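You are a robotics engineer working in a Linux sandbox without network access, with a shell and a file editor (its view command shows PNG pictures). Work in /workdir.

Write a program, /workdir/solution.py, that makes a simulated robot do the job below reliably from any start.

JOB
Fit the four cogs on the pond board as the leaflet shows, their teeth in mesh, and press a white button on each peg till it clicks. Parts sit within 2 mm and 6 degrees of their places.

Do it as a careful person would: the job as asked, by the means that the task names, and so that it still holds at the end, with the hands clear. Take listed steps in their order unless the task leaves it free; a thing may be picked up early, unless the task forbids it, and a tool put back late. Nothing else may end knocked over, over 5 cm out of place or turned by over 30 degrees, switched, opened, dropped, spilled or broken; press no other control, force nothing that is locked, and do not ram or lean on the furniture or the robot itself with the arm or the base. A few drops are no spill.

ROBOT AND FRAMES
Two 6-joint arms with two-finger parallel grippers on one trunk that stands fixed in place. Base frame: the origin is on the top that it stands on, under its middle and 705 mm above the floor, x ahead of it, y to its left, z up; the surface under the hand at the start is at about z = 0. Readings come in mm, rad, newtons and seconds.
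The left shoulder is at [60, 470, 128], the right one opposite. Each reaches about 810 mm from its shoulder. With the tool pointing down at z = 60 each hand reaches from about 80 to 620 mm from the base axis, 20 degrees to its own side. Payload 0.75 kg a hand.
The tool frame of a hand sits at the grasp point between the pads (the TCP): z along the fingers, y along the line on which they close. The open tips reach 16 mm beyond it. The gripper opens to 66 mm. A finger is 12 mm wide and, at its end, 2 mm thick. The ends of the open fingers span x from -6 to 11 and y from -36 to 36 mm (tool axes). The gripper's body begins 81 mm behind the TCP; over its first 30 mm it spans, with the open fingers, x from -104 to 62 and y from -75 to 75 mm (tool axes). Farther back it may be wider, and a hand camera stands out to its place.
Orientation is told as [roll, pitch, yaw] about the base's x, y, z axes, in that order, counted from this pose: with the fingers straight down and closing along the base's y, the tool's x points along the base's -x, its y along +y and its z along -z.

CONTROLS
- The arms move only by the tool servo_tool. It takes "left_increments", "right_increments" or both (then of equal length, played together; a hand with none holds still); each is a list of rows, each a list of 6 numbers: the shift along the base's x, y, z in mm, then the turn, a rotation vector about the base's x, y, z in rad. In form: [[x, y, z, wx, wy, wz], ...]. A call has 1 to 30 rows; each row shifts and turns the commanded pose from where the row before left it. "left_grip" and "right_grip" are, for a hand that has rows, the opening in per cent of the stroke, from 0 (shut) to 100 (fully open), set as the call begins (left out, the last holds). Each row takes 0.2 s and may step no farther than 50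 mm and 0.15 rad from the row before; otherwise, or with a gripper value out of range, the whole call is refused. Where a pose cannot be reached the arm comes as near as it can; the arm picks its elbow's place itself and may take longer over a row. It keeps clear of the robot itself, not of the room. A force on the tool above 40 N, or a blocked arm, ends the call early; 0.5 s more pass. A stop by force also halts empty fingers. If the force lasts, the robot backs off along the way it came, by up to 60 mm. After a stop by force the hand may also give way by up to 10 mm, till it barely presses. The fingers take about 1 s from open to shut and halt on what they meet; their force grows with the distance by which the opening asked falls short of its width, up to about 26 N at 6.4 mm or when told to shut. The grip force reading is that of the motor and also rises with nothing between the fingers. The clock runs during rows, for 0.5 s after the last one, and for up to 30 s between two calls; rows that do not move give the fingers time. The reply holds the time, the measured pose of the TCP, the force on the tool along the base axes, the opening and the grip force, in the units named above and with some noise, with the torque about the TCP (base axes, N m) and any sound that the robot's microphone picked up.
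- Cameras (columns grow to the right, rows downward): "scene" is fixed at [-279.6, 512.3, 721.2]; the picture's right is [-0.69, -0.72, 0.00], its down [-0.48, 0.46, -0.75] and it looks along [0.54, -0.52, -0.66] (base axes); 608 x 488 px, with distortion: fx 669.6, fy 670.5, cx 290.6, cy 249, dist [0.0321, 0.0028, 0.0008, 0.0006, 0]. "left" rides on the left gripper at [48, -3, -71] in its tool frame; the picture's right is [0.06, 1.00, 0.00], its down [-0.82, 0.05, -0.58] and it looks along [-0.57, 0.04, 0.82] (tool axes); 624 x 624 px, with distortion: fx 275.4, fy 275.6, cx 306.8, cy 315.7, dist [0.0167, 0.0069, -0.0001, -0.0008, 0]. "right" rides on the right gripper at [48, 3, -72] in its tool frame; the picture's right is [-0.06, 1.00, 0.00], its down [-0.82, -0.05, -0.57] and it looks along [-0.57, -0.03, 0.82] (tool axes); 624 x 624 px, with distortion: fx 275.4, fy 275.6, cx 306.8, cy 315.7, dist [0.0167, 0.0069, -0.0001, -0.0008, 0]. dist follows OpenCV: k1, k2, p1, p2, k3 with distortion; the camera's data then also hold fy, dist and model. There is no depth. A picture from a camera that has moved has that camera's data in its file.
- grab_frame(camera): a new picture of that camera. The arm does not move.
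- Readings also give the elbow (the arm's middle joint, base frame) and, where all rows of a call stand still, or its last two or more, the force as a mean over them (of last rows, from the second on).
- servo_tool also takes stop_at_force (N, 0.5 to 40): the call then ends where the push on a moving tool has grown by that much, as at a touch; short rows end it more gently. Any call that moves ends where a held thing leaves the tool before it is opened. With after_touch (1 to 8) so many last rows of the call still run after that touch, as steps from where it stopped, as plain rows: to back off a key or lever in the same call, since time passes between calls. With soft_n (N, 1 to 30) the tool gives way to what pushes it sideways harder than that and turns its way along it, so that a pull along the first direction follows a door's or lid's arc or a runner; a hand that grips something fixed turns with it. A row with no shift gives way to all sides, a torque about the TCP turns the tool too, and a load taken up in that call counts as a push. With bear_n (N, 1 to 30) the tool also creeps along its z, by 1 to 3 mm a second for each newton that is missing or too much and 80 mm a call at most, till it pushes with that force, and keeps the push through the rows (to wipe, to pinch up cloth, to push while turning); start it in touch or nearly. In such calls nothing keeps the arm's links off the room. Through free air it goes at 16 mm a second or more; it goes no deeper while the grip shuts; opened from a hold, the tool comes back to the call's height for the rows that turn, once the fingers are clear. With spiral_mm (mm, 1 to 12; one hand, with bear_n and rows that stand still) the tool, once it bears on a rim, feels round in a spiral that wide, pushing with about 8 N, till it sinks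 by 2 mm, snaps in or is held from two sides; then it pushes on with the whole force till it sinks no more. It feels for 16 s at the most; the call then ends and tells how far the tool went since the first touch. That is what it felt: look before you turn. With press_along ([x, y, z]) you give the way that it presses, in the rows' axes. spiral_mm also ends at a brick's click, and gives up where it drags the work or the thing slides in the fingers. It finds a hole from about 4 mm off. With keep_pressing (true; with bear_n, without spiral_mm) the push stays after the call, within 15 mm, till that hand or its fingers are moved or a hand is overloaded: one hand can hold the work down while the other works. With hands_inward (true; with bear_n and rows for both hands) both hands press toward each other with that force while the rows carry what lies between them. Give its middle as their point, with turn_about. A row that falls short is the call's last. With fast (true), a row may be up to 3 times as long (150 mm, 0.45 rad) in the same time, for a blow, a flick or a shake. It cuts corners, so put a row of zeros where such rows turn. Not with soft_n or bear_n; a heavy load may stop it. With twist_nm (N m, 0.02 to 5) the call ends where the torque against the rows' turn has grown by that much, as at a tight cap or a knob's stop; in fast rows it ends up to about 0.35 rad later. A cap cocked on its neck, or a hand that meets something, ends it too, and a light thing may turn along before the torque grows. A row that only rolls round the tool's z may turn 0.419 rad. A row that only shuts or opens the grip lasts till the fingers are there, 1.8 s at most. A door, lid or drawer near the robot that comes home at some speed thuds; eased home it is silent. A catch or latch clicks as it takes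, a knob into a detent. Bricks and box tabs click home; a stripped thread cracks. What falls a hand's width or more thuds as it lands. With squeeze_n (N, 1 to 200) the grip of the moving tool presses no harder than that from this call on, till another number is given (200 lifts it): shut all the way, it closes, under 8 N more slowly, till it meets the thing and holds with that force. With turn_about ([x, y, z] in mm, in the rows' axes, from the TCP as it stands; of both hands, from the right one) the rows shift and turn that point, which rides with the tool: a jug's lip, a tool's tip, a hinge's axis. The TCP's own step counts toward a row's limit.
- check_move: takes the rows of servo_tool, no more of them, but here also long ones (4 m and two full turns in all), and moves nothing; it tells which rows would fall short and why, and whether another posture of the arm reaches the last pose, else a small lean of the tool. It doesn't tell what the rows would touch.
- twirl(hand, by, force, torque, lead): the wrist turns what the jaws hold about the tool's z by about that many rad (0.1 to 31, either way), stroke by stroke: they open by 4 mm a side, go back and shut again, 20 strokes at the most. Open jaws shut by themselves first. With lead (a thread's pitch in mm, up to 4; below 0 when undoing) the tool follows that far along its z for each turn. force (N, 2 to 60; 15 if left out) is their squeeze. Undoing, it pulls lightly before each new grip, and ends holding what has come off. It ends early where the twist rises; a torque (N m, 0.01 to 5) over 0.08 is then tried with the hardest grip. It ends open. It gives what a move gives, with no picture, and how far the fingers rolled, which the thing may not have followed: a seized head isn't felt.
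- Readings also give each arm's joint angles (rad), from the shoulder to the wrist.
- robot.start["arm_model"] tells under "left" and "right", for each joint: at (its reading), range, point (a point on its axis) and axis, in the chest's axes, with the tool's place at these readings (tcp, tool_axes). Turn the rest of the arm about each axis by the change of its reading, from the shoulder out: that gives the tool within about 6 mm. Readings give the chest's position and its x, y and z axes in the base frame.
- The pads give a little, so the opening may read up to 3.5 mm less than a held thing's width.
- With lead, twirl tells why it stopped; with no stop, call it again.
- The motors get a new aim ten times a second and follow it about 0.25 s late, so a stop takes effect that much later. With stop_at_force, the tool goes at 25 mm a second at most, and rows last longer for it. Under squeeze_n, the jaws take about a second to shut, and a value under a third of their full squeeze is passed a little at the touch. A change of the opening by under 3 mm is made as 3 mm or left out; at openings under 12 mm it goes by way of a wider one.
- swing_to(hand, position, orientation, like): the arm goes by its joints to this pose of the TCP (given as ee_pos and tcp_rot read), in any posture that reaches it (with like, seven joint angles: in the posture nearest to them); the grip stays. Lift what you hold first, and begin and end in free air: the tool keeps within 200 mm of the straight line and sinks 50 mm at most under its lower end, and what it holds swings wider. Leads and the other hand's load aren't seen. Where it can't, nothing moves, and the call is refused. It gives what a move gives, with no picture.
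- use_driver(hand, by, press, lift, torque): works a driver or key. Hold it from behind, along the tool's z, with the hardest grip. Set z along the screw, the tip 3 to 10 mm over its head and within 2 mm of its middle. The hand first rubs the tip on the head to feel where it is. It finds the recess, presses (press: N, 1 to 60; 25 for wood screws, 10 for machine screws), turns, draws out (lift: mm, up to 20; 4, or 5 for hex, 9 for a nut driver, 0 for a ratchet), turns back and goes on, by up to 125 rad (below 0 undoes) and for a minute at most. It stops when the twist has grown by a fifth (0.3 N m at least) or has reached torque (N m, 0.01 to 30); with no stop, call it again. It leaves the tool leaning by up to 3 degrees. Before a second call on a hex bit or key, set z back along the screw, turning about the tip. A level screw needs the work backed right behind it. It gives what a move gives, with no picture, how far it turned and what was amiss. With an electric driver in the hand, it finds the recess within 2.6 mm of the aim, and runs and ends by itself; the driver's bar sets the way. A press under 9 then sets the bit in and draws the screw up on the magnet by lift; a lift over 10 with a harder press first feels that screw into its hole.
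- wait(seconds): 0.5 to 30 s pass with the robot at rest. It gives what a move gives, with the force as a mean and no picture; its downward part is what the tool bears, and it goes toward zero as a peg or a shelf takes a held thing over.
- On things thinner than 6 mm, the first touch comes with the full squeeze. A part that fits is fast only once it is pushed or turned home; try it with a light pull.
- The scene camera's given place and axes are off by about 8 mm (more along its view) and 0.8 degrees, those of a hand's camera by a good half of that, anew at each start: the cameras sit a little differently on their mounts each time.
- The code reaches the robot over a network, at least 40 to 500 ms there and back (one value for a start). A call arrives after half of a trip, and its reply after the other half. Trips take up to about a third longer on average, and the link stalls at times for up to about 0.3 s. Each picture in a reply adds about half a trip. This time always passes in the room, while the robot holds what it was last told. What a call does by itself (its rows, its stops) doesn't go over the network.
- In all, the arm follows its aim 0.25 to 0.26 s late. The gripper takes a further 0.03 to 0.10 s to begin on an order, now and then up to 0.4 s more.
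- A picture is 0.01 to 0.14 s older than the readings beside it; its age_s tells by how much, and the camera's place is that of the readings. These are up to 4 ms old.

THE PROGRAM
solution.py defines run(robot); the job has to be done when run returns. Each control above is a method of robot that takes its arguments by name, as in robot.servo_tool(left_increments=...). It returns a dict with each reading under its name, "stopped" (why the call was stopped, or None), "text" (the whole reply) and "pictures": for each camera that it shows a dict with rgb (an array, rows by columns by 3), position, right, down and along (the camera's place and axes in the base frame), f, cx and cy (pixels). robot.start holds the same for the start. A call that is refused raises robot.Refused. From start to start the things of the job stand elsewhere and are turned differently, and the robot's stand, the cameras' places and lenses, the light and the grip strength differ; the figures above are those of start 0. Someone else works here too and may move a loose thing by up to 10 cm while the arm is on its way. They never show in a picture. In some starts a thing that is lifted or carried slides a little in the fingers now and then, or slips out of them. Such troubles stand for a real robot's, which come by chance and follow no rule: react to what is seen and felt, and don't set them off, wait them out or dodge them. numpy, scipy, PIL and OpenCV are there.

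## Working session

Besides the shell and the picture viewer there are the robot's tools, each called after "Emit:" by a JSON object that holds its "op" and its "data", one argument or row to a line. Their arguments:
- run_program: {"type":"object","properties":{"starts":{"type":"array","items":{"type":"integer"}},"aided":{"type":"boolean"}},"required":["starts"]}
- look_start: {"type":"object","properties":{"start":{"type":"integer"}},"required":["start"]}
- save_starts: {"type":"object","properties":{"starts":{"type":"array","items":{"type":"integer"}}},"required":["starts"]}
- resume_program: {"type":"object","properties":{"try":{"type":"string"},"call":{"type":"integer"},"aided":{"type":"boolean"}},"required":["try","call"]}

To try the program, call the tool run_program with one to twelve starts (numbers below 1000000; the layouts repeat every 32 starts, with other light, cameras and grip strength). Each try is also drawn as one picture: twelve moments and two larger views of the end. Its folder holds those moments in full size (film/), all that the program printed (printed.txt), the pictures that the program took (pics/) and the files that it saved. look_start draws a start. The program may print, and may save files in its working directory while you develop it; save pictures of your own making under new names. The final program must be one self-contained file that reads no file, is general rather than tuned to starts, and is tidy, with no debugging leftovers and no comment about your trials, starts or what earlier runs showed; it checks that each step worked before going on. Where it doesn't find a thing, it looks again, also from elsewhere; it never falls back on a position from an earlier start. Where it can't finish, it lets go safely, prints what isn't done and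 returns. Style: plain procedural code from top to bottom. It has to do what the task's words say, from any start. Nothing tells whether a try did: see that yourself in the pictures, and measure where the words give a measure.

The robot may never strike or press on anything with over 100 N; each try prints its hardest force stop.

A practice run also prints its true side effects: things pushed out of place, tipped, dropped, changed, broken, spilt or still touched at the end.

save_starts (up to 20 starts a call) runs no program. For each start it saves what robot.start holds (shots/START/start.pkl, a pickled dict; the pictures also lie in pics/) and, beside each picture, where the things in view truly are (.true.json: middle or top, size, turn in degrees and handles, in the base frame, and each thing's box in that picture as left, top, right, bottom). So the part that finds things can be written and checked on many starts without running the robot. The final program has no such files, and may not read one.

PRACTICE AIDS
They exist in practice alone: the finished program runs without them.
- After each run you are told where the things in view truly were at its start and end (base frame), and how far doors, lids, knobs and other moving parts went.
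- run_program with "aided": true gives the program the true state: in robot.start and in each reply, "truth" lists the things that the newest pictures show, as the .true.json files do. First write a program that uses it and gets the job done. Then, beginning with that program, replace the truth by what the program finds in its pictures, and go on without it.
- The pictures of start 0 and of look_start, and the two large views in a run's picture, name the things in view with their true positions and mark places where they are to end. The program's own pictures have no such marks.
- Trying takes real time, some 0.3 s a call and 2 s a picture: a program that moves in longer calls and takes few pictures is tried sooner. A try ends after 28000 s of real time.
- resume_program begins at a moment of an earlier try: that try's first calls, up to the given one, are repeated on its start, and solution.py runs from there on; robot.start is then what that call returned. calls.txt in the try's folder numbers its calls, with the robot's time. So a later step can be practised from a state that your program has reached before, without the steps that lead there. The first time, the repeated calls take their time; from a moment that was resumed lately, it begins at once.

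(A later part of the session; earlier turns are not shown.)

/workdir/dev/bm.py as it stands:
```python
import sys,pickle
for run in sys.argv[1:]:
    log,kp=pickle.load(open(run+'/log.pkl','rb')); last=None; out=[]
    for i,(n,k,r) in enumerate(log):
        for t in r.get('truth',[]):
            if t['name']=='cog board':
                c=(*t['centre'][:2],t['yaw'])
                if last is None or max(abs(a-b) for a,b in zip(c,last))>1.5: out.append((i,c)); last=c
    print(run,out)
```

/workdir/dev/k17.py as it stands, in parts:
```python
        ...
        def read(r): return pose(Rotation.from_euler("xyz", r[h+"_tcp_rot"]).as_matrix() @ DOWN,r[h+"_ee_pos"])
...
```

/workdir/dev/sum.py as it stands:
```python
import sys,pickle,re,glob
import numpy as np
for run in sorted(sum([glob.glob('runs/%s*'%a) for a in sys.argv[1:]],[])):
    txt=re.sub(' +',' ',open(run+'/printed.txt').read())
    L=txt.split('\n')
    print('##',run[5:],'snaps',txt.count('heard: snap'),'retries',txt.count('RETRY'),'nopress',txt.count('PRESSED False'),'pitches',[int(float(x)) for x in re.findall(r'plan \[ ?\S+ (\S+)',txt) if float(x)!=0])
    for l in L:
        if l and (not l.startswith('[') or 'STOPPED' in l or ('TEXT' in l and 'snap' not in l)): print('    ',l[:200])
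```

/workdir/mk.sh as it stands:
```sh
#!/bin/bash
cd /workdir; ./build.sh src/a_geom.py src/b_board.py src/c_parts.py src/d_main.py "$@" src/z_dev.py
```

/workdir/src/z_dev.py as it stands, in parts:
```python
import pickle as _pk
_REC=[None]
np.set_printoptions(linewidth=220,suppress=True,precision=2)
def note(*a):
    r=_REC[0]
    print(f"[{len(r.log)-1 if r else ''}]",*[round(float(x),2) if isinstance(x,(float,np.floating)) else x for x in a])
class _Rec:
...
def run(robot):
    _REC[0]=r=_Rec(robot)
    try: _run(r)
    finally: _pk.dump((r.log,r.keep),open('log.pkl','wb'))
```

Emit:
{"op": "run_program", "data": {
  "starts": [2,16,25,13,8,30],
  "aided": true
}}

```text
start 2: the program ran to its end; ended at 696 s after 483 calls; force stops 0; side effects: none; picture: runs/014_start2/film.png
truly, at the start (base frame, mm): cog board middle [319.0, 95.0, 26.0], turned -96.0 degrees; red cog middle [311.0, 408.0, 20.0], turned 80.0 degrees; yellow cog middle [251.0, -93.0, 18.0], turned 20.0 degrees; blue cog middle [339.0, -137.0, 18.0], turned 64.0 degrees; green cog middle [319.0, 293.0, 18.0], turned 42.0 degrees; peg button middle [225.0, 399.0, 15.0], turned -90.0 degrees; peg button middle [229.0, 339.0, 15.0], turned -90.0 degrees; peg button middle [234.0, 279.0, 15.0], turned -90.0 degrees; peg button middle [257.0, -167.0, 15.0], turned -90.0 degrees; wooden play tray middle [293.0, -125.0, 7.0], turned -90.0 degrees; teal fish ball middle [478.0, 434.0, 52.0], turned -90.0 degrees; wooden play tray middle [275.0, 369.0, 7.0], turned -90.0 degrees; leaflet middle [527.0, 67.0, 133.0], turned -94.0 degrees; green and orange spiky ball middle [579.0, 419.0, 59.0], turned 11.0 degrees; pink and blue spiky ball middle [536.0, 519.0, 59.0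], turned 13.0 degrees; clear scalloped dish middle [531.0, 458.0, 15.0], turned -90.0 degrees
truly, at the end (base frame, mm): cog board middle [318.0, 96.0, 26.0], turned -96.0 degrees; red cog middle [316.0, 151.0, 33.0], turned -96.0 degrees; yellow cog middle [341.0, 100.0, 31.0], turned 12.0 degrees; blue cog middle [302.0, 71.0, 31.0], turned 93.0 degrees; green cog middle [339.0, 33.0, 31.0], turned 18.0 degrees; peg button middle [302.0, 71.0, 53.0], turned -121.0 degrees; peg button middle [341.0, 100.0, 53.0], turned -123.0 degrees; peg button middle [316.0, 151.0, 53.0], turned -116.0 degrees; peg button middle [339.0, 34.0, 53.0], turned -59.0 degrees; red cube block middle [330.0, -390.0, 16.0], turned -90.0 degrees; blue cylinder block middle [308.0, -443.0, 19.0], turned -73.0 degrees; wooden play tray middle [275.0, 369.0, 7.0], turned -90.0 degrees; blue stacking ring middle [285.0, -320.0, 9.0], turned -90.0 degrees; green stacking ring middle [365.0, -265.0, 9.0], turned -90.0 degrees; green hexagon block middle [308.0, -549.0, 19.0], turned -39.0 degrees; shape sorter lid middle [463.0, -465.0, 89.0], turned to -0.0 degrees (shut 0.0, open 115.0)
truly, parts that move: left birch drawer slides from 0 (shut) to 304 (open) mm: 0 at the start, 0 to 0 on the way, 0 at the end; shape sorter lid turns from 0 (shut) to 115 (open) degrees: -0 at the start, -0 to -0 on the way, -0 at the end; top grey drawer slides from 0 (shut) to 296 (open) mm: 0 at the start, 0 to 0 on the way, 0 at the end
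2] board 365 [-0.45 -0.31 -0.24 -0.05  0.   -0.05]
[442] held 0.84 [ 2.41  0.   19.48] [-0.04  0.05  0.1   0.03  0.01 -0.  ]
[443] board 367 [ 0.01  0.06  0.06 -0.02 -0.01  0.  ]
[443] held 0.87 [ 2.38 -0.02 19.54] [-0.03 -0.02  0.05  0.02  0.    0.  ]
[443] gap [-1.02 -1.15  7.25] 7.25 behind 0.0 T z68 t1
[445] board 357 [ 0.12 -0.01  0.12 -0.   -0.01 -0.02]
[445] held 0.94 [ 2.43  0.02 19.48] [ 0.05  0.04 -0.05  0.04  0.01 -0.  ]
[445] gap [0.53 0.08 4.32] 4.32 behind 0 T z65 t1
[447] board 353 [-0.1   0.3  -0.19  0.02  0.01  0.01]
[447] held 0.92 [ 2.38 -0.04 19.53] [-0.05 -0.06  0.04  0.01  0.01 -0.  ]
[447] gap [0.13 0.26 1.6 ] 1.64 behind 0 T z62 t1
[449] board 340 [ 0.05 -0.42  0.26  0.   -0.01  0.01]
[449] held 0.92 [ 2.38 -0.06 19.53] [-0.   -0.02 -0.    0.    0.    0.  ]
[449] gap [-0.37  0.36 -0.81] -0.77 behind 0 T z60 t1
[451] board 339 [ 0.01 -0.01  0.01 -0.01 -0.   -0.  ]
[451] held 0.9 [ 2.4  -0.06 19.49] [ 0.02  0.   -0.04  0.    0.   -0.  ]
[451] gap [-0.22  0.14 -1.15] -1.15 behind 0.76 T z59 t1
[453] board 332 [-0.02 -0.03 -0.19 -0.    0.01 -0.01]
[453] held 0.9 [ 2.41 -0.06 19.48] [ 0.01 -0.   -0.    0.01  0.   -0.  ]
[453] gap [-0.07  0.11 -1.65] -1.65 behind 1.46 T z59 t1
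[455] board 328 [-0.02  0.12 -0.17  0.    0.02  0.02]
[455] held 0.92 [ 2.42 -0.07 19.44] [ 0.02 -0.02 -0.04 -0.01  0.   -0.  ]
[455] gap [ 0.11 -0.11 -3.15] -3.15 behind 1.29 T z57 t1
[457] board 317 [ 0.19 -0.03  0.3   0.03 -0.   -0.  ]
[457] held 0.87 [ 2.39 -0.08 19.53] [-0.03 -0.01  0.09 -0.02  0.01  0.  ]
[457] gap [-0.1  -0.05 -5.74] -5.69 behind 0.04 T z55 t1
[462] board 504 [ 0.29  0.46 -0.23 -0.02 -0.05  0.07]
[462] seat white 1.0 [-0.04  0.24 27.26] [0.01 0.2 ] 0.02
[466] board 382 [-0.32 -0.3   0.03 -0.02  0.02 -0.07]
[466] near [0.45 0.45 6.13] behind 0.0
[467] near [-0.41  0.52  2.83] behind 0
[468] near [-0.53  0.47  2.54] behind 0
[469] near [-0.77  0.14  1.58] behind 0
[470] near [-0.88  0.22  0.3 ] behind 0
[471] near [-0.69  0.1   0.3 ] behind 1.2
[472] near [-0.47 -0.03  0.18] behind 2.28
[472] press 3.0 [0. 0. 0.] [-1.1, 2.8, 4.4]
[473] press 3.0 [ 0.7  -0.31 -0.23] [-4.3, 5.9, 5.6]
[474] press 3.0 [ 0.47 -0.3  -0.31] [-1.8, 1.5, 8.3]
[475] press 3.0 [ 0.28 -0.18 -0.5 ] [2.3, -4.8, 15.0]
[476] press 3.0 [ 0.06 -0.04 -0.67] [1.5, -1.7, 15.1]
[477] TEXT heard: snap
[477] press 3.0 [-0.3   0.13 -1.44] [0.5, -2.0, 16.0]
[481] board 509 [ 0.3   0.22 -0.22 -0.   -0.02  0.09]
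[481] seat white 1.0 [ 0.15  0.24 26.16] [0.13 0.11] 0.03
[481] PRESSED True

start 16: the program ran to its end; ended at 478 s after 390 calls; force stops 0; side effects: none; picture: runs/014_start16/film.png
truly, at the start (base frame, mm): cog board middle [335.0, 101.0, 26.0], turned -92.0 degrees; red cog middle [318.0, 433.0, 20.0], turned 79.0 degrees; yellow cog middle [251.0, -94.0, 18.0], turned 24.0 degrees; blue cog middle [341.0, -132.0, 18.0], turned 68.0 degrees; green cog middle [325.0, 318.0, 18.0], turned 41.0 degrees; peg button middle [232.0, 425.0, 15.0], turned -91.0 degrees; peg button middle [235.0, 365.0, 15.0], turned -91.0 degrees; peg button middle [240.0, 305.0, 15.0], turned -91.0 degrees; peg button middle [262.0, -167.0, 15.0], turned -86.0 degrees; wooden play tray middle [295.0, -123.0, 7.0], turned -86.0 degrees; leaflet middle [569.0, 78.0, 133.0], turned -88.0 degrees; wooden play tray middle [281.0, 394.0, 7.0], turned -91.0 degrees; green stacking ring middle [365.0, -265.0, 9.0], turned -90.0 degrees; teal fish ball middle [478.0, 434.0, 52.0], turned -90.0 degrees; yellow stacking ring middle [500.0, -275.0, 61.0], turned -90.0 degrees; orange stacking ring middle [500.0, -275.0, 43.0], turned -90.0 degrees
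truly, at the end (base frame, mm): cog board middle [335.0, 100.0, 26.0], turned -92.0 degrees; red cog middle [329.0, 154.0, 33.0], turned -92.0 degrees; yellow cog middle [357.0, 105.0, 31.0], turned 51.0 degrees; blue cog middle [320.0, 74.0, 31.0], turned 95.0 degrees; green cog middle [359.0, 39.0, 31.0], turned 22.0 degrees; peg button middle [320.0, 74.0, 53.0], turned -124.0 degrees; peg button middle [357.0, 105.0, 53.0], turned -105.0 degrees; peg button middle [329.0, 155.0, 53.0], turned -116.0 degrees; peg button middle [358.0, 39.0, 53.0], turned -57.0 degrees; red cube block middle [330.0, -390.0, 16.0], turned -90.0 degrees; blue cylinder block middle [308.0, -443.0, 19.0], turned -73.0 degrees; wooden play tray middle [281.0, 394.0, 7.0], turned -91.0 degrees; blue stacking ring middle [285.0, -320.0, 9.0], turned -90.0 degrees; yellow triangle block middle [335.0, -493.0, 19.0], turned -56.0 degrees; green stacking ring middle [365.0, -265.0, 9.0], turned -90.0 degrees; shape sorter lid middle [463.0, -465.0, 89.0], turned to -0.0 degrees (shut 0.0, open 115.0)
truly, parts that move: left birch drawer slides from 0 (shut) to 304 (open) mm: 0 at the start, 0 to 0 on the way, 0 at the end; shape sorter lid turns from 0 (shut) to 115 (open) degrees: -0 at the start, -0 to -0 on the way, -0 at the end; top grey drawer slides from 0 (shut) to 296 (open) mm: 0 at the start, 0 to 0 on the way, 0 at the end
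1.5, 423.3, 5.4])]
[342] plan [  0.     0.   -28.15]
[344] parts white [(np.float64(0.9), [231.9, 423.7, 6.7])]
[346] at grasp [-0.14 -0.62 -0.05] [ 2.89  0.66 18.95]
[347] width 16.6
[349] held 1.0 [ 2.36  0.31 18.15] [-0.53  0.31 -0.8  -0.   -0.    0.  ]
[353] board 482 [ 0.38  0.5   0.23 -0.01 -0.03 -0.05]
[353] held 0.96 [ 2.31  0.1  18.19] [-0.05 -0.2   0.04 -0.02 -0.    0.  ]
[355] board 425 [ 0.18 -0.33  0.16 -0.01 -0.   -0.02]
[355] held 0.94 [ 2.5   0.24 17.94] [ 0.19  0.14 -0.25  0.01 -0.    0.  ]
[356] board 425 [-0.09  0.07 -0.01 -0.    0.    0.  ]
[356] held 0.94 [ 2.52  0.25 17.93] [ 0.02  0.01 -0.02  0.01 -0.    0.  ]
[356] gap [-1.41 -0.97  5.76] 5.76 behind 0.0 T z66 t0
[358] board 415 [ 0.03  0.09  0.07  0.   -0.01 -0.01]
[358] held 0.9 [ 2.27  0.27 18.26] [-0.24  0.02  0.33  0.02 -0.    0.  ]
[358] gap [-0.82 -0.83  3.  ] 3.0 behind 0 T z64 t0
[360] board 414 [ 0.09 -0.08 -0.15  0.   -0.    0.  ]
[360] held 0.89 [ 2.2   0.33 18.42] [-0.07  0.06  0.16  0.02 -0.01 -0.  ]
[360] gap [-0.39  0.45  2.03] 2.03 behind 0 T z63 t0
[362] board 405 [0.04 0.4  0.08 0.01 0.02 0.01]
[362] held 0.9 [ 2.27  0.32 18.29] [ 0.07 -0.01 -0.13  0.02 -0.    0.  ]
[362] gap [ 0.48 -0.06  0.17] 0.17 behind 0 T z61 t0
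[364] board 403 [-0.07 -0.32 -0.03 -0.   -0.   -0.  ]
[364] held 0.89 [ 2.28  0.1  18.21] [ 0.01 -0.22 -0.08 -0.02  0.    0.  ]
[364] gap [-0.2   0.01 -1.4 ] -1.4 behind 0 T z59 t0
[366] board 403 [-0.    0.03  0.02 -0.   -0.01 -0.  ]
[366] held 0.91 [ 2.3   0.11 18.18] [ 0.01  0.01 -0.03 -0.02  0.    0.  ]
[366] gap [-0.19  0.01 -1.39] -1.39 behind 1.2 T z59 t0
[368] board 402 [ 0.06  0.03 -0.05 -0.    0.    0.  ]
[368] held 0.89 [ 2.3   0.11 18.18] [-0.   -0.    0.   -0.02  0.    0.  ]
[368] gap [-0.15  0.   -1.44] -1.44 behind 2.3 T z59 t0
[373] board 552 [-0.42  0.04 -0.43  0.02 -0.04 -0.02]
[373] seat white 0.96 [ 0.25  0.35 27.49] [0.14 0.14] 0.02
[377] board 475 [ 0.13  0.    0.43 -0.02  0.    0.01]
[377] near [ 0.02 -0.09  6.24] behind 0.0
[378] near [ 0.22 -0.22  2.63] behind 0
[379] near [-0.44 -0.07  0.84] behind 0
[380] near [-0.35 -0.03  0.04] behind 0.4
[381] near [-0.27 -0.11 -0.17] behind 1.39
[382] near [-0.39 -0.16 -0.16] behind 2.6
[382] press 3.0 [0. 0. 0.] [-0.5, 0.9, 5.9]
[383] press 3.0 [ 0.21 -0.13 -0.11] [-1.3, 1.8, 9.0]
[384] TEXT heard: snap
[384] press 3.0 [-0.27  0.08 -0.8 ] [4.5, -5.5, 17.7]
[388] board 559 [-0.06 -0.17 -0.31  0.03  0.01  0.02]
[388] seat white 1.0 [ 0.15  0.31 26.33] [0.09 0.09] 0.03
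[388] PRESSED True

start 25: the program ran to its end; ended at 551 s after 440 calls; force stops 0; side effects: none; picture: runs/014_start25/film.png
truly, at the start (base frame, mm): cog board middle [357.0, 38.0, 26.0], turned -94.0 degrees; red cog middle [321.0, 354.0, 20.0], turned 80.0 degrees; yellow cog middle [258.0, -142.0, 18.0], turned 21.0 degrees; blue cog middle [346.0, -184.0, 18.0], turned 65.0 degrees; green cog middle [331.0, 239.0, 18.0], turned 42.0 degrees; peg button middle [235.0, 343.0, 15.0], turned -90.0 degrees; peg button middle [239.0, 283.0, 15.0], turned -90.0 degrees; peg button middle [246.0, 224.0, 15.0], turned -90.0 degrees; peg button middle [265.0, -215.0, 15.0], turned -89.0 degrees; wooden play tray middle [300.0, -173.0, 7.0], turned -89.0 degrees; wooden play tray middle [285.0, 314.0, 7.0], turned -90.0 degrees; teal fish ball middle [478.0, 384.0, 52.0], turned -90.0 degrees; leaflet middle [609.0, 10.0, 133.0], turned -92.0 degrees; green stacking ring middle [365.0, -315.0, 9.0], turned -90.0 degrees; green and orange spiky ball middle [579.0, 369.0, 59.0], turned 11.0 degrees; yellow stacking ring middle [500.0, -325.0, 61.0], turned -90.0 degrees
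truly, at the end (base frame, mm): cog board middle [356.0, 39.0, 26.0], turned -94.0 degrees; red cog middle [352.0, 93.0, 33.0], turned -94.0 degrees; yellow cog middle [379.0, 44.0, 31.0], turned 51.0 degrees; blue cog middle [341.0, 13.0, 31.0], turned 94.0 degrees; green cog middle [379.0, -23.0, 31.0], turned -9.0 degrees; peg button middle [341.0, 13.0, 53.0], turned -117.0 degrees; peg button middle [379.0, 43.0, 53.0], turned -109.0 degrees; peg button middle [352.0, 93.0, 53.0], turned -115.0 degrees; peg button middle [379.0, -23.0, 53.0], turned -64.0 degrees; blue stacking ring middle [285.0, -370.0, 9.0], turned -90.0 degrees; red cube block middle [330.0, -440.0, 16.0], turned -90.0 degrees; wooden play tray middle [285.0, 314.0, 7.0], turned -90.0 degrees; blue cylinder block middle [308.0, -493.0, 19.0], turned -73.0 degrees; green stacking ring middle [365.0, -315.0, 9.0], turned -90.0 degrees; yellow triangle block middle [335.0, -543.0, 19.0], turned -56.0 degrees; teal fish ball middle [478.0, 384.0, 52.0], turned -90.0 degrees
truly, parts that move: shape sorter lid turns from 0 (shut) to 115 (open) degrees: -0 at the start, -0 to -0 on the way, -0 at the end; top grey drawer slides from 0 (shut) to 296 (open) mm: 0 at the start, 0 to 0 on the way, 0 at the end
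d 0.93 [ 1.19  0.1  19.  ] [-0.14 -0.1   0.12 -0.02  0.   -0.  ]
[398] gap [-0.8   0.19  1.25] 1.37 behind 0 T z62 t1
[400] board 351 [-0.02 -0.23 -0.17  0.01  0.    0.01]
[400] held 0.97 [ 1.25  0.16 18.88] [ 0.06  0.06 -0.12 -0.01  0.   -0.  ]
[400] gap [ 0.54 -0.51  0.22] 0.22 behind 0 T z61 t0
[402] board 363 [ 0.07  0.17 -0.04  0.01  0.   -0.01]
[402] held 0.91 [ 1.17  0.05 19.06] [-0.09 -0.11  0.19 -0.02  0.   -0.  ]
[402] gap [-1.07  1.   -0.21] -0.02 behind 0 T z61 t1
[404] board 363 [-0.04  0.09  0.04 -0.01  0.01 -0.01]
[404] held 0.91 [ 1.15  0.06 19.09] [-0.02  0.02  0.03 -0.02  0.   -0.  ]
[404] gap [-1.02  0.7  -0.46] -0.24 behind 0 T z60 t1
[406] board 348 [ 0.19 -0.38  0.03  0.01  0.01  0.01]
[406] held 0.91 [ 1.26  0.16 18.9 ] [ 0.11  0.1  -0.19 -0.01  0.    0.  ]
[406] gap [ 1.35 -0.56 -0.62] -0.6 behind 0 T z60 t0
[408] board 350 [-0.06  0.   -0.04  0.   -0.    0.01]
[408] held 0.97 [ 1.28  0.13 18.85] [ 0.01 -0.02 -0.05 -0.01  0.    0.  ]
[408] gap [ 1.1  -0.47 -1.05] -1.05 behind 0 T z60 t0
[410] board 354 [-0.08 -0.06  0.13 -0.   -0.01 -0.01]
[410] held 0.93 [ 1.17  0.11 19.03] [-0.11 -0.02  0.18 -0.02  0.    0.  ]
[410] gap [-0.16  0.26 -1.42] -1.27 behind 0 T z59 t1
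[412] board 352 [-0.01 -0.11 -0.   -0.01 -0.01 -0.01]
[412] held 0.93 [ 1.17  0.12 19.01] [ 0.01  0.   -0.02 -0.02  0.   -0.  ]
[412] gap [-0.16  0.27 -1.39] -1.27 behind 1.2 T z59 t1
[414] board 354 [-0.02  0.05 -0.05 -0.    0.01  0.  ]
[414] held 0.91 [ 1.18  0.12 19.  ] [ 0.01  0.   -0.01 -0.02  0.   -0.  ]
[414] gap [-0.13  0.25 -1.43] -1.32 behind 2.4 T z59 t1
[419] board 525 [ 0.03  0.43 -0.21 -0.   -0.02  0.03]
[419] seat white 1.0 [-0.09  0.14 27.25] [ 0.2  -0.16] 0.01
[423] board 426 [-0.21 -0.14  0.05  0.   -0.01 -0.01]
[423] near [ 1.51 -1.42  9.9 ] behind 0.0
[424] near [0.09 0.34 6.72] behind 0
[425] near [0.23 0.08 5.52] behind 0
[426] near [ 1.48 -0.76  3.21] behind 0
[427] near [-0.75 -0.03  0.99] behind 0
[428] near [-0.78 -0.39  0.89] behind 1.1
[429] near [-0.86 -0.39  0.84] behind 2.24
[429] press 3.0 [0. 0. 0.] [-8.2, 12.1, -1.3]
[430] press 3.0 [ 0.01 -0.07 -0.09] [-7.4, 11.9, 0.9]
[431] press 3.0 [ 0.25 -0.7  -0.73] [6.9, -10.7, 15.7]
[432] press 3.0 [ 0.26 -0.21 -0.8 ] [6.5, -11.2, 16.6]
[433] press 3.0 [ 0.32  0.06 -0.81] [0.0, -1.8, 14.9]
[434] TEXT heard: snap
[434] press 3.0 [ 0.07  0.06 -1.65] [3.1, -4.9, 16.4]
[438] board 526 [ 0.23  0.17  0.02  0.01 -0.04  0.02]
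[438] seat white 1.0 [ 0.14  0.46 25.83] [ 0.19 -0.1 ] -0.02
[438] PRESSED True

start 13: the program ran to its end; ended at 503 s after 406 calls; force stops 0; side effects: none; picture: runs/014_start13/film.png
truly, at the start (base frame, mm): cog board middle [339.0, 46.0, 26.0], turned -83.0 degrees; red cog middle [326.0, 361.0, 20.0], turned 82.0 degrees; yellow cog middle [251.0, -143.0, 18.0], turned 20.0 degrees; blue cog middle [339.0, -187.0, 18.0], turned 64.0 degrees; green cog middle [338.0, 246.0, 18.0], turned 44.0 degrees; peg button middle [240.0, 348.0, 15.0], turned -88.0 degrees; peg button middle [246.0, 288.0, 15.0], turned -88.0 degrees; peg button middle [254.0, 229.0, 15.0], turned -88.0 degrees; peg button middle [257.0, -217.0, 15.0], turned -90.0 degrees; wooden play tray middle [293.0, -175.0, 7.0], turned -90.0 degrees; wooden play tray middle [291.0, 320.0, 7.0], turned -88.0 degrees; leaflet middle [542.0, 40.0, 133.0], turned -89.0 degrees; teal fish ball middle [478.0, 384.0, 52.0], turned -90.0 degrees; green stacking ring middle [365.0, -315.0, 9.0], turned -90.0 degrees; green and orange spiky ball middle [579.0, 369.0, 59.0], turned 11.0 degrees; yellow stacking ring middle [500.0, -325.0, 61.0], turned -90.0 degrees
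truly, at the end (base frame, mm): cog board middle [338.0, 45.0, 26.0], turned -83.0 degrees; red cog middle [323.0, 98.0, 33.0], turned -83.0 degrees; yellow cog middle [359.0, 54.0, 31.0], turned 62.0 degrees; blue cog middle [328.0, 17.0, 31.0], turned 105.0 degrees; green cog middle [372.0, -11.0, 31.0], turned 2.0 degrees; peg button middle [359.0, 54.0, 53.0], turned -115.0 degrees; peg button middle [324.0, 98.0, 53.0], turned -116.0 degrees; peg button middle [327.0, 17.0, 53.0], turned -117.0 degrees; peg button middle [371.0, -11.0, 53.0], turned -64.0 degrees; blue stacking ring middle [285.0, -370.0, 9.0], turned -90.0 degrees; red cube block middle [330.0, -440.0, 16.0], turned -90.0 degrees; wooden play tray middle [291.0, 320.0, 7.0], turned -88.0 degrees; blue cylinder block middle [308.0, -493.0, 19.0], turned -73.0 degrees; green stacking ring middle [365.0, -315.0, 9.0], turned -90.0 degrees; yellow triangle block middle [335.0, -543.0, 19.0], turned -56.0 degrees; shape sorter lid middle [463.0, -515.0, 89.0], turned to -0.0 degrees (shut 0.0, open 115.0)
truly, parts that move: shape sorter lid turns from 0 (shut) to 115 (open) degrees: -0 at the start, -0 to -0 on the way, -0 at the end
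0.    0.  ]
[366] held 0.92 [ 1.73  0.16 18.1 ] [ 0.01 -0.02 -0.01  0.01 -0.    0.  ]
[366] gap [0.61 0.97 0.37] 0.37 behind 0 T z61 t0
[368] board 317 [-0.04  0.11 -0.01  0.    0.   -0.  ]
[368] held 0.96 [ 1.71  0.19 18.13] [-0.01  0.03  0.03  0.01 -0.   -0.  ]
[368] gap [0.37 0.66 0.03] 0.03 behind 0 T z61 t0
[370] board 317 [ 0.04 -0.06 -0.05 -0.01  0.01 -0.  ]
[370] held 0.96 [ 1.75  0.16 18.04] [ 0.04 -0.03 -0.08  0.01 -0.   -0.  ]
[370] gap [-0.17 -0.07 -0.19] -0.19 behind 0 T z61 t0
[372] board 307 [-0.02  0.02 -0.03 -0.   -0.   -0.  ]
[372] held 0.98 [ 1.64  0.14 18.27] [-0.11 -0.02  0.23  0.    0.   -0.  ]
[372] gap [-0.43 -0.55 -0.73] -0.68 behind 1.0 T z60 t0
[374] board 302 [ 0.16 -0.1   0.17  0.01 -0.   -0.  ]
[374] held 0.94 [ 1.67  0.15 18.21] [ 0.02  0.01 -0.06  0.    0.   -0.  ]
[374] gap [-0.56 -0.54 -1.16] -1.16 behind 0.7 T z60 t0
[376] board 301 [-0.07  0.01 -0.04 -0.    0.01 -0.  ]
[376] held 0.96 [ 1.67  0.14 18.22] [-0.   -0.01  0.01  0.   -0.   -0.  ]
[376] gap [-0.47 -0.42 -1.35] -1.35 behind 0.5 T z60 t0
[378] board 307 [ 0.01  0.02  0.04 -0.01  0.   -0.01]
[378] held 0.98 [ 1.68  0.16 18.18] [ 0.01  0.02 -0.05  0.    0.   -0.  ]
[378] gap [-0.24 -0.07 -1.57] -1.57 behind 0.2 T z59 t0
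[380] board 307 [-0.19  0.27 -0.11  0.02 -0.01  0.01]
[380] held 0.96 [ 1.73  0.16 18.07] [ 0.05  0.   -0.11  0.01  0.   -0.  ]
[380] gap [-0.    0.23 -1.76] -1.76 behind 1.1 T z59 t0
[382] board 308 [-0.01  0.01  0.    0.01 -0.01  0.  ]
[382] held 0.98 [ 1.77  0.17 17.99] [ 0.04  0.01 -0.08  0.01 -0.    0.  ]
[382] gap [ 0.31  0.2  -2.02] -2.02 behind 2.0 T z59 t0
[384] board 301 [ 0.17 -0.09 -0.05  0.   -0.01  0.01]
[384] held 0.96 [ 1.68  0.17 18.2 ] [-0.09  0.    0.21  0.    0.   -0.  ]
[384] gap [ 0.65  0.11 -3.36] -3.36 behind 2.22 T z58 t0
[389] board 473 [-0.24 -0.07 -0.44 -0.07 -0.05 -0.04]
[389] seat white 1.0 [ 0.06  0.57 26.39] [ 0.41 -0.03] -0.0
[393] board 365 [ 0.18  0.02  0.27 -0.02 -0.01 -0.  ]
[393] near [0.34 0.09 5.66] behind 0.0
[394] near [-1.13 -0.15  2.38] behind 0
[395] near [-1.32 -0.23  1.57] behind 0
[396] near [0.1  0.06 0.67] behind 0
[397] near [0.1  0.07 0.57] behind 1.1
[398] near [ 0.74 -0.21  0.39] behind 2.12
[398] press 3.0 [0. 0. 0.] [3.1, -6.6, 9.3]
[399] press 3.0 [-0.11  0.16  0.02] [2.2, -4.2, 11.0]
[400] TEXT heard: snap
[400] press 3.0 [-0.56  0.3  -0.9 ] [1.7, -4.7, 13.0]
[404] board 478 [-0.32  0.12 -0.35 -0.02 -0.02 -0.  ]
[404] seat white 1.0 [ 0.35  0.54 25.13] [ 0.35 -0.04] -0.07
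[404] PRESSED True

start 8: the program ran to its end; ended at 494 s after 409 calls; force stops 0; side effects: none; picture: runs/014_start8/film.png
truly, at the start (base frame, mm): cog board middle [352.0, 36.0, 26.0], turned 84.0 degrees; red cog middle [325.0, 370.0, 20.0], turned 75.0 degrees; yellow cog middle [251.0, -143.0, 18.0], turned 20.0 degrees; blue cog middle [339.0, -187.0, 18.0], turned 64.0 degrees; green cog middle [323.0, 255.0, 18.0], turned 37.0 degrees; peg button middle [238.0, 368.0, 15.0], turned -95.0 degrees; peg button middle [237.0, 308.0, 15.0], turned -95.0 degrees; peg button middle [237.0, 248.0, 15.0], turned -95.0 degrees; peg button middle [257.0, -217.0, 15.0], turned -90.0 degrees; teal fish ball middle [478.0, 384.0, 52.0], turned -90.0 degrees; green and orange spiky ball middle [579.0, 369.0, 59.0], turned 11.0 degrees; pink and blue spiky ball middle [536.0, 469.0, 59.0], turned 13.0 degrees; wooden play tray middle [293.0, -175.0, 7.0], turned -90.0 degrees; clear scalloped dish middle [531.0, 408.0, 15.0], turned -90.0 degrees; wooden play tray middle [285.0, 334.0, 7.0], turned -95.0 degrees; leaflet middle [594.0, 10.0, 133.0], turned -86.0 degrees
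truly, at the end (base frame, mm): cog board middle [351.0, 37.0, 26.0], turned 84.0 degrees; red cog middle [354.0, -18.0, 33.0], turned 84.0 degrees; yellow cog middle [329.0, 33.0, 31.0], turned 49.0 degrees; blue cog middle [368.0, 62.0, 31.0], turned 92.0 degrees; green cog middle [331.0, 99.0, 31.0], turned 19.0 degrees; peg button middle [329.0, 33.0, 53.0], turned -125.0 degrees; peg button middle [368.0, 62.0, 53.0], turned -123.0 degrees; peg button middle [332.0, 99.0, 53.0], turned -124.0 degrees; peg button middle [354.0, -18.0, 53.0], turned -63.0 degrees; blue stacking ring middle [285.0, -370.0, 9.0], turned -90.0 degrees; wooden play tray middle [285.0, 334.0, 7.0], turned -95.0 degrees; red cube block middle [330.0, -440.0, 16.0], turned -90.0 degrees; blue cylinder block middle [308.0, -493.0, 19.0], turned -73.0 degrees; green stacking ring middle [365.0, -315.0, 9.0], turned -90.0 degrees; yellow triangle block middle [335.0, -543.0, 19.0], turned -56.0 degrees; teal fish ball middle [478.0, 384.0, 52.0], turned -90.0 degrees
truly, parts that move: shape sorter lid turns from 0 (shut) to 115 (open) degrees: -0 at the start, -0 to -0 on the way, -0 at the end
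  0.01  0.   -0.  ]
[368] held 0.78 [ 3.71  0.25 17.91] [-0.01 -0.04  0.05 -0.01  0.   -0.  ]
[368] gap [0.01 0.04 1.41] 1.45 behind 0 T z62 t0
[370] board 362 [-0.21 -0.15 -0.07 -0.01  0.01  0.02]
[370] held 0.72 [ 3.31  0.28 18.89] [-0.4   0.03  0.98 -0.02  0.   -0.  ]
[370] gap [ 0.28  0.04 -0.9 ] 0.13 behind 0 T z60 t0
[372] board 362 [-0.08  0.09  0.07  0.01  0.02 -0.01]
[372] held 0.85 [ 3.53  0.24 18.35] [ 0.22 -0.04 -0.54 -0.03  0.    0.  ]
[372] gap [ 0.66 -0.48 -0.85] -0.36 behind 0.98 T z60 t0
[374] board 362 [-0.02  0.    0.07  0.   -0.    0.01]
[374] held 0.83 [ 3.54  0.27 18.35] [ 0.01  0.04  0.   -0.02  0.    0.  ]
[374] gap [ 0.53 -0.47 -1.13] -0.65 behind 0.69 T z59 t0
[376] board 360 [-0.01 -0.19 -0.17  0.01  0.    0.01]
[376] held 0.85 [ 3.63  0.28 18.13] [ 0.09  0.01 -0.22 -0.01 -0.    0.  ]
[376] gap [-0.21 -0.03 -1.81] -1.55 behind 0 T z59 t0
[378] board 352 [ 0.04  0.01  0.01 -0.01  0.   -0.01]
[378] held 0.8 [ 3.59  0.24 18.23] [-0.04 -0.04  0.11 -0.03  0.   -0.  ]
[378] gap [-0.18 -0.1  -2.33] -1.96 behind 0.8 T z58 t0
[380] board 352 [ 0.04  0.01  0.08 -0.01  0.01 -0.03]
[380] held 0.85 [ 3.7   0.29 17.95] [ 0.11  0.05 -0.28 -0.01 -0.   -0.  ]
[380] gap [-0.28 -0.15 -2.72] -2.63 behind 1.3 T z57 t0
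[382] board 351 [-0.04 -0.02  0.04  0.02 -0.    0.02]
[382] held 0.81 [ 3.62  0.27 18.16] [-0.09 -0.02  0.21 -0.02  0.   -0.  ]
[382] gap [-0.16 -0.13 -3.46] -3.16 behind 1.88 T z57 t0
[384] board 351 [-0.04  0.19 -0.14 -0.   -0.    0.01]
[384] held 0.85 [ 3.67  0.27 18.07] [ 0.05 -0.01 -0.1  -0.02  0.   -0.  ]
[384] gap [-0.02 -0.2  -4.38] -4.17 behind 2.28 T z56 t0
[389] board 451 [ 0.11  0.29 -0.43 -0.04 -0.07 -0.05]
[389] seat white 0.96 [-0.19 -0.25 26.84] [-0.17 -0.34] 0.03
[393] board 362 [-0.23 -0.25  0.1   0.03  0.04  0.02]
[393] near [-1.92  0.61  6.96] behind 0.0
[394] near [ 0.3  -0.9   2.82] behind 0
[395] near [-0.86 -0.18  1.85] behind 0
[396] near [ 0.03 -0.08  0.76] behind 0
[397] near [ 0.32 -0.16  0.55] behind 0.99
[398] near [ 0.31 -0.18  0.65] behind 2.29
[398] press 3.0 [0. 0. 0.] [-2.0, 1.2, 5.1]
[399] press 3.0 [-0.39  0.28 -0.01] [0.4, -0.2, 8.9]
[400] press 3.0 [-0.29  0.3  -0.09] [-1.0, 1.6, 9.9]
[401] press 3.0 [-0.35  0.42 -0.21] [-2.0, 1.8, 11.7]
[402] press 3.0 [ 0.05 -0.07 -0.3 ] [-1.3, 1.6, 16.3]
[403] TEXT heard: snap
[403] press 3.0 [-0.19  0.41 -1.32] [3.6, -3.6, 21.4]
[407] board 460 [ 0.13  0.19 -0.15 -0.02 -0.05 -0.  ]
[407] seat white 1.0 [-0.15 -0.54 25.26] [-0.11 -0.32] -0.02
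[407] PRESSED True

start 30: the program ran to its end; ended at 581 s after 419 calls; force stops 0; side effects: none; picture: runs/014_start30/film.png
truly, at the start (base frame, mm): cog board middle [303.0, 42.0, 26.0], turned -9.0 degrees; red cog middle [330.0, 358.0, 20.0], turned 82.0 degrees; yellow cog middle [253.0, -135.0, 18.0], turned 18.0 degrees; blue cog middle [339.0, -182.0, 18.0], turned 62.0 degrees; green cog middle [343.0, 243.0, 18.0], turned 44.0 degrees; peg button middle [244.0, 344.0, 15.0], turned -88.0 degrees; peg button middle [251.0, 284.0, 15.0], turned -88.0 degrees; peg button middle [259.0, 225.0, 15.0], turned -88.0 degrees; peg button middle [255.0, -209.0, 15.0], turned -92.0 degrees; wooden play tray middle [293.0, -168.0, 7.0], turned -92.0 degrees; leaflet middle [549.0, -9.0, 133.0], turned -88.0 degrees; green stacking ring middle [365.0, -315.0, 9.0], turned -90.0 degrees; wooden play tray middle [295.0, 316.0, 7.0], turned -88.0 degrees; yellow stacking ring middle [500.0, -325.0, 61.0], turned -90.0 degrees; ring stacker middle [500.0, -325.0, 72.0], turned -90.0 degrees; blue stacking ring middle [285.0, -370.0, 9.0], turned -90.0 degrees
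truly, at the end (base frame, mm): cog board middle [303.0, 42.0, 26.0], turned -10.0 degrees; red cog middle [248.0, 43.0, 33.0], turned -9.0 degrees; yellow cog middle [300.0, 64.0, 31.0], turned 59.0 degrees; blue cog middle [327.0, 23.0, 31.0], turned 103.0 degrees; green cog middle [367.0, 57.0, 31.0], turned 12.0 degrees; peg button middle [327.0, 23.0, 53.0], turned -117.0 degrees; peg button middle [367.0, 57.0, 53.0], turned -107.0 degrees; peg button middle [301.0, 64.0, 53.0], turned -117.0 degrees; peg button middle [248.0, 43.0, 53.0], turned -47.0 degrees; blue stacking ring middle [285.0, -370.0, 9.0], turned -90.0 degrees; red cube block middle [330.0, -440.0, 16.0], turned -90.0 degrees; wooden play tray middle [295.0, 316.0, 7.0], turned -88.0 degrees; blue cylinder block middle [308.0, -493.0, 19.0], turned -73.0 degrees; green stacking ring middle [365.0, -315.0, 9.0], turned -90.0 degrees; yellow triangle block middle [335.0, -543.0, 19.0], turned -56.0 degrees; shape sorter lid middle [463.0, -515.0, 89.0], turned to -0.0 degrees (shut 0.0, open 115.0)
truly, parts that move: left birch drawer slides from 0 (shut) to 304 (open) mm: 0 at the start, 0 to 0 on the way, 0 at the end; shape sorter lid turns from 0 (shut) to 115 (open) degrees: -0 at the start, -0 to -0 on the way, -0 at the end; top grey drawer slides from 0 (shut) to 296 (open) mm: 0 at the start, 0 to 0 on the way, 0 at the end
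 [-0.23 -0.12  0.25  0.02 -0.01 -0.  ]
[379] board 290 [ 0.23  0.01  0.16 -0.04 -0.01  0.01]
[379] held 0.9 [ 1.78  0.24 17.9 ] [ 0.09  0.04 -0.12  0.   -0.01  0.  ]
[380] board 284 [-0.07  0.09 -0.06 -0.03  0.01  0.02]
[380] held 0.84 [ 1.77  0.21 17.91] [-0.01 -0.03  0.01  0.01 -0.01  0.  ]
[380] gap [-0.62  0.36  6.52] 6.52 behind 0.0 T z67 t0
[382] board 280 [-0.15 -0.42  0.19 -0.03  0.01 -0.02]
[382] held 1.0 [ 1.69  0.2  18.  ] [-0.07 -0.02  0.09  0.01 -0.01  0.  ]
[382] gap [-0.27  0.31  2.41] 2.41 behind 0 T z63 t0
[384] board 279 [ 0.39  0.29 -0.33 -0.02  0.03 -0.02]
[384] held 1.0 [ 1.65  0.24 18.05] [-0.04  0.04  0.05  0.01 -0.01 -0.  ]
[384] gap [0.09 0.35 1.44] 1.5 behind 0 T z62 t0
[386] board 284 [-0.35  0.06  0.46 -0.02 -0.02  0.02]
[386] held 1.0 [ 1.5   0.22 18.25] [-0.15 -0.02  0.2   0.01 -0.   -0.  ]
[386] gap [ 0.04  0.46 -0.04] 0.21 behind 0 T z61 t0
[388] board 281 [ 0.33 -0.18 -0.33 -0.02  0.    0.03]
[388] held 1.0 [ 1.56  0.22 18.17] [ 0.05  0.01 -0.08  0.   -0.    0.  ]
[388] gap [-0.04  0.05 -0.99] -0.82 behind 0.2 T z60 t0
[390] board 280 [-0.    0.01  0.03 -0.    0.01 -0.04]
[390] held 1.0 [ 1.42  0.21 18.38] [-0.13 -0.01  0.21  0.   -0.   -0.  ]
[390] gap [-0.03  0.02 -1.86] -1.47 behind 0.7 T z60 t0
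[392] board 281 [-0.   -0.03 -0.02 -0.    0.    0.01]
[392] held 1.0 [ 1.56  0.23 18.19] [ 0.13  0.01 -0.19  0.   -0.   -0.  ]
[392] gap [-0.    0.02 -1.82] -1.63 behind 1.7 T z59 t0
[394] board 272 [-0.26  0.07  0.04 -0.02  0.02 -0.01]
[394] held 1.0 [ 1.62  0.22 18.12] [ 0.06 -0.01 -0.07  0.   -0.   -0.  ]
[394] gap [ 0.2  -0.01 -5.61] -5.49 behind 0 T z56 t1
[399] board 399 [-0.01  0.17  0.08  0.01 -0.06  0.01]
[399] seat white 1.0 [ 0.3  -0.27 26.7 ] [ 0.15 -0.2 ] 0.03
[403] board 269 [-0.18 -0.27 -0.22  0.04  0.01 -0.03]
[403] near [-0.41  1.6   6.93] behind 0.0
[404] near [-0.8   0.6   3.32] behind 0
[405] near [-1.07  0.39  1.21] behind 0
[406] near [ 0.7  -0.23  0.82] behind 0
[407] near [ 1.09 -0.47  0.72] behind 1.1
[408] near [ 1.14 -0.57  0.72] behind 2.3
[408] press 3.0 [0. 0. 0.] [1.4, -1.6, 10.4]
[409] press 3.0 [-0.02 -0.23 -0.19] [-0.6, 0.5, 10.7]
[410] press 3.0 [-0.11 -0.28 -0.19] [-3.1, 5.7, 11.7]
[411] press 3.0 [-0.28  0.1  -0.09] [-4.8, 6.9, 12.2]
[412] press 3.0 [-0.24  0.24 -0.19] [-4.5, 8.0, 14.3]
[413] TEXT heard: snap
[413] press 3.0 [-0.35  0.48 -1.08] [2.7, -5.5, 23.3]
[417] board 394 [ 0.1   0.32  0.12  0.   -0.02  0.01]
[417] seat white 1.0 [ 0.45 -0.2  25.2 ] [ 0.08 -0.37] 0.03
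[417] PRESSED True
```

```bash
cd /workdir; python3 dev/sum.py 014; python3 dev/bm.py runs/014*; python3 - <<'E'
p='src/z_dev.py'; s=open(p).read()
s=s.replace("""    print(f"[{len(r.log)-1 if r else ''}]",*[round(float(x),2) if isinstance(x,(float,np.floating)) else x for x in a])""",
"""    print(f"[{len(r.log)-1 if r else ''}]",*[round(float(x),2) if isinstance(x,(float,np.floating)) else x for x in a],file=_OUT[0],flush=True)""")
s=s.replace("_REC=[None]","""import sys as _sys,builtins as _b
_REC=[None]; _OUT=[_sys.stdout]
def print(*a,**k):
    _b.print(*a,**k)
    if not k and _OUT[0] is not _sys.stdout: _b.print(*a,file=_OUT[0],flush=True)""")
s=s.replace("_REC[0]=r=_Rec(robot)","_REC[0]=r=_Rec(robot); _OUT[0]=open('notes.txt','w')")
open(p,'w').write(s)
E
sed -i "s#open(run+'/printed.txt')#open(run+('/notes.txt' if glob.glob(run+'/notes.txt') else '/printed.txt'))#" dev/sum.py; du -sh runs; df -h . | tail -1
```

```text
## 014_start13 snaps 4 retries 0 nopress 0 pitches [-12, -6]
## 014_start16 snaps 4 retries 0 nopress 0 pitches [-12, -12, -12]
## 014_start2 snaps 4 retries 0 nopress 0 pitches [-12, -12, -12, -6]
     The yellow part: the part is not seen in the fingers.
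## 014_start25 snaps 4 retries 0 nopress 0 pitches [-12, -6]
## 014_start30 snaps 4 retries 0 nopress 0 pitches [-12]
## 014_start8 snaps 4 retries 0 nopress 0 pitches [-6, -6, -18]
runs/014_start13 [(0, (339.0, 46.0, -83.0))]
runs/014_start16 [(0, (335.0, 101.0, -92.0))]
runs/014_start2 [(0, (319.0, 95.0, -96.0))]
runs/014_start25 [(0, (357.0, 38.0, -94.0))]
runs/014_start30 [(0, (303.0, 42.0, -9.0))]
runs/014_start8 [(0, (352.0, 36.0, 84.0))]
4.4G	runs
/dev/vda        252G  6.5G   75G   8% /
```

```bash
cd /workdir && sed 's/  */ /g; s/np.float64//g' runs/014_start2/printed.txt | sed -n '/===== yellow/,/===== blue/p' | grep -v "parts [a-z]* \[\]" | cut -c1-170 | head -50; cat > dev/tp.py <<'E'
import sys,pickle
log,kp=pickle.load(open(sys.argv[1]+'/log.pkl','rb')); name=sys.argv[2]; last=None
for i,(n,k,r) in enumerate(log):
    if not int(sys.argv[3])<=i<=int(sys.argv[4]): continue
    ts=[(t['centre'],t['tilt']) for t in r.get('truth',[]) if name in t['name']]
    w=[(h[0],r[h+'_ee_pos'],r[h+'_gripper_width']) for h in('left','right') if h+'_increments' in k]
    print(i,n[:5],r.get('t'),w,ts if ts!=last else '',r.get('stopped') or '',r.get('heard') or ''); last=ts
E
```

```text
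[70] ===== yellow left yellow 0.79 [251.17 -90.49 5.29]
[74] parts yellow [(0.74, [252.0, -87.9, 9.3])]
[74] plan [-20. -12. -28.13]
[77] parts yellow [(0.71, [251.2, -87.8, 9.6])]
[87] at grasp [ 0.07 0.52 -0.48] [ 6.46 -0.38 27.5 ]
[88] width 20.8
[90] held 0.81 [ 6.4 -0.12 29.13] [-0.07 -0.12 1.63 0.01 1.7 -0.12]
[94] board 400 [-0.31 0.25 -0.21 -0.03 0.05 -0.02]
[94] held 0.62 [ 6.38 -0.07 29.44] [-0.02 0.06 0.31 0.37 0.77 0.13]
[94] seat red 0.77 [-0.29 -0.27 2.18] [0.88 0.25] -0.2
[96] board 344 [-0.06 -0.29 0.21 0.01 0.01 -0.01]
[96] held 0.63 [ 6.34 0.01 29.3 ] [-0.03 0.07 -0.14 -0.15 -0.31 -0.19]
[96] seat red 0.65 [-0.32 -0.18 1.91] [ 1.12 -0.2 ] -0.12
[98] lag 26.0 [-0.81 0.55 -0.16] [-0.02 0.02 0.05] [-0.1, -1.7, 4.4]
[99] lag 14.5 [-0.52 0.48 0.32] [-0.11 -0.08 -0.28] [1.5, -2.4, 4.0]
[100] lag -1.0 [-0.11 0.46 2.67] [-0.57 -0.29 -0.08] [0.9, -2.1, 8.6]
[101] board 176 [-0.55 -0.11 0.62 -0.08 0.01 -0.1 ]
[101] held 0.31 [ 5.29 -0.2 30.93] [-1.06 -0.21 1.63 0.26 -0.32 0.4 ]
The yellow part: the part is not seen in the fingers.
[113] parts yellow [(0.63, [253.0, -88.2, 5.2])]
[113] parts blue [(0.68, [341.5, -130.7, 8.8])]
[113] ===== yellow left yellow 0.63 [252.95 -88.19 5.22]
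[116] parts yellow [(0.73, [251.6, -87.0, 9.2])]
[116] plan [-20. -12. -28.18]
[119] parts yellow [(0.72, [250.9, -87.0, 9.8])]
[123] at grasp [ 0.62 -0.6 0.2 ] [ 7.36 0.29 28.01]
[124] width 20.8
[126] held 0.83 [ 8.05 -0.2 28.75] [ 0.69 -0.2 0.75 -0.12 1.38 0.09]
[130] board 391 [-0.47 1.63 -0.89 0.03 0.02 0.49]
[130] held 0.65 [ 7.98 -0.28 28.84] [-0.07 -0.08 0.08 1.14 -0.26 0.32]
[130] seat red 0.75 [-0.19 -0.14 2.14] [0.88 0.02] -0.31
[132] board 329 [ 0.01 -0.06 0.43 0.04 0.01 0.01]
[132] held 0.62 [ 7.95 -0.09 28.75] [-0.04 0.19 -0.09 -0.59 -0.08 -0.37]
[132] seat red 0.68 [-0.23 -0.16 2.04] [0.97 0.07] -0.27
[135] lag 26.0 [0.33 0.88 1.27] [-0.07 -0.03 0.01] [0.9, -1.1, 4.1]
[136] lag 14.5 [-0.64 0.72 0.89] [-0.1 -0. -0.08] [1.9, -1.5, 4.6]
[137] lag -1.0 [-0.58 0.62 2.48] [-0.25 -0.21 -0.38] [0.9, -0.6, 9.1]
[138] board 186 [-0.25 -0.2 -0.01 -0.02 -0.04 -0.11]
[138] held 0.35 [ 7.58 0.07 30.12] [-0.37 0.16 1.37 -1.13 2.08 -0.23]
[138] cog gap [ 0.65 0.01 -0.47]
[143] board 401 [ 0.22 0.46 -0.01 0.02 0.01 0.1 ]
[143] seat yellow 0.49 [-0.15 0.38 1.02] [0.92 0.25] 107.8
[143] ===== blue right blue 0.83 [ 340.5 -134.26 5.78]
```

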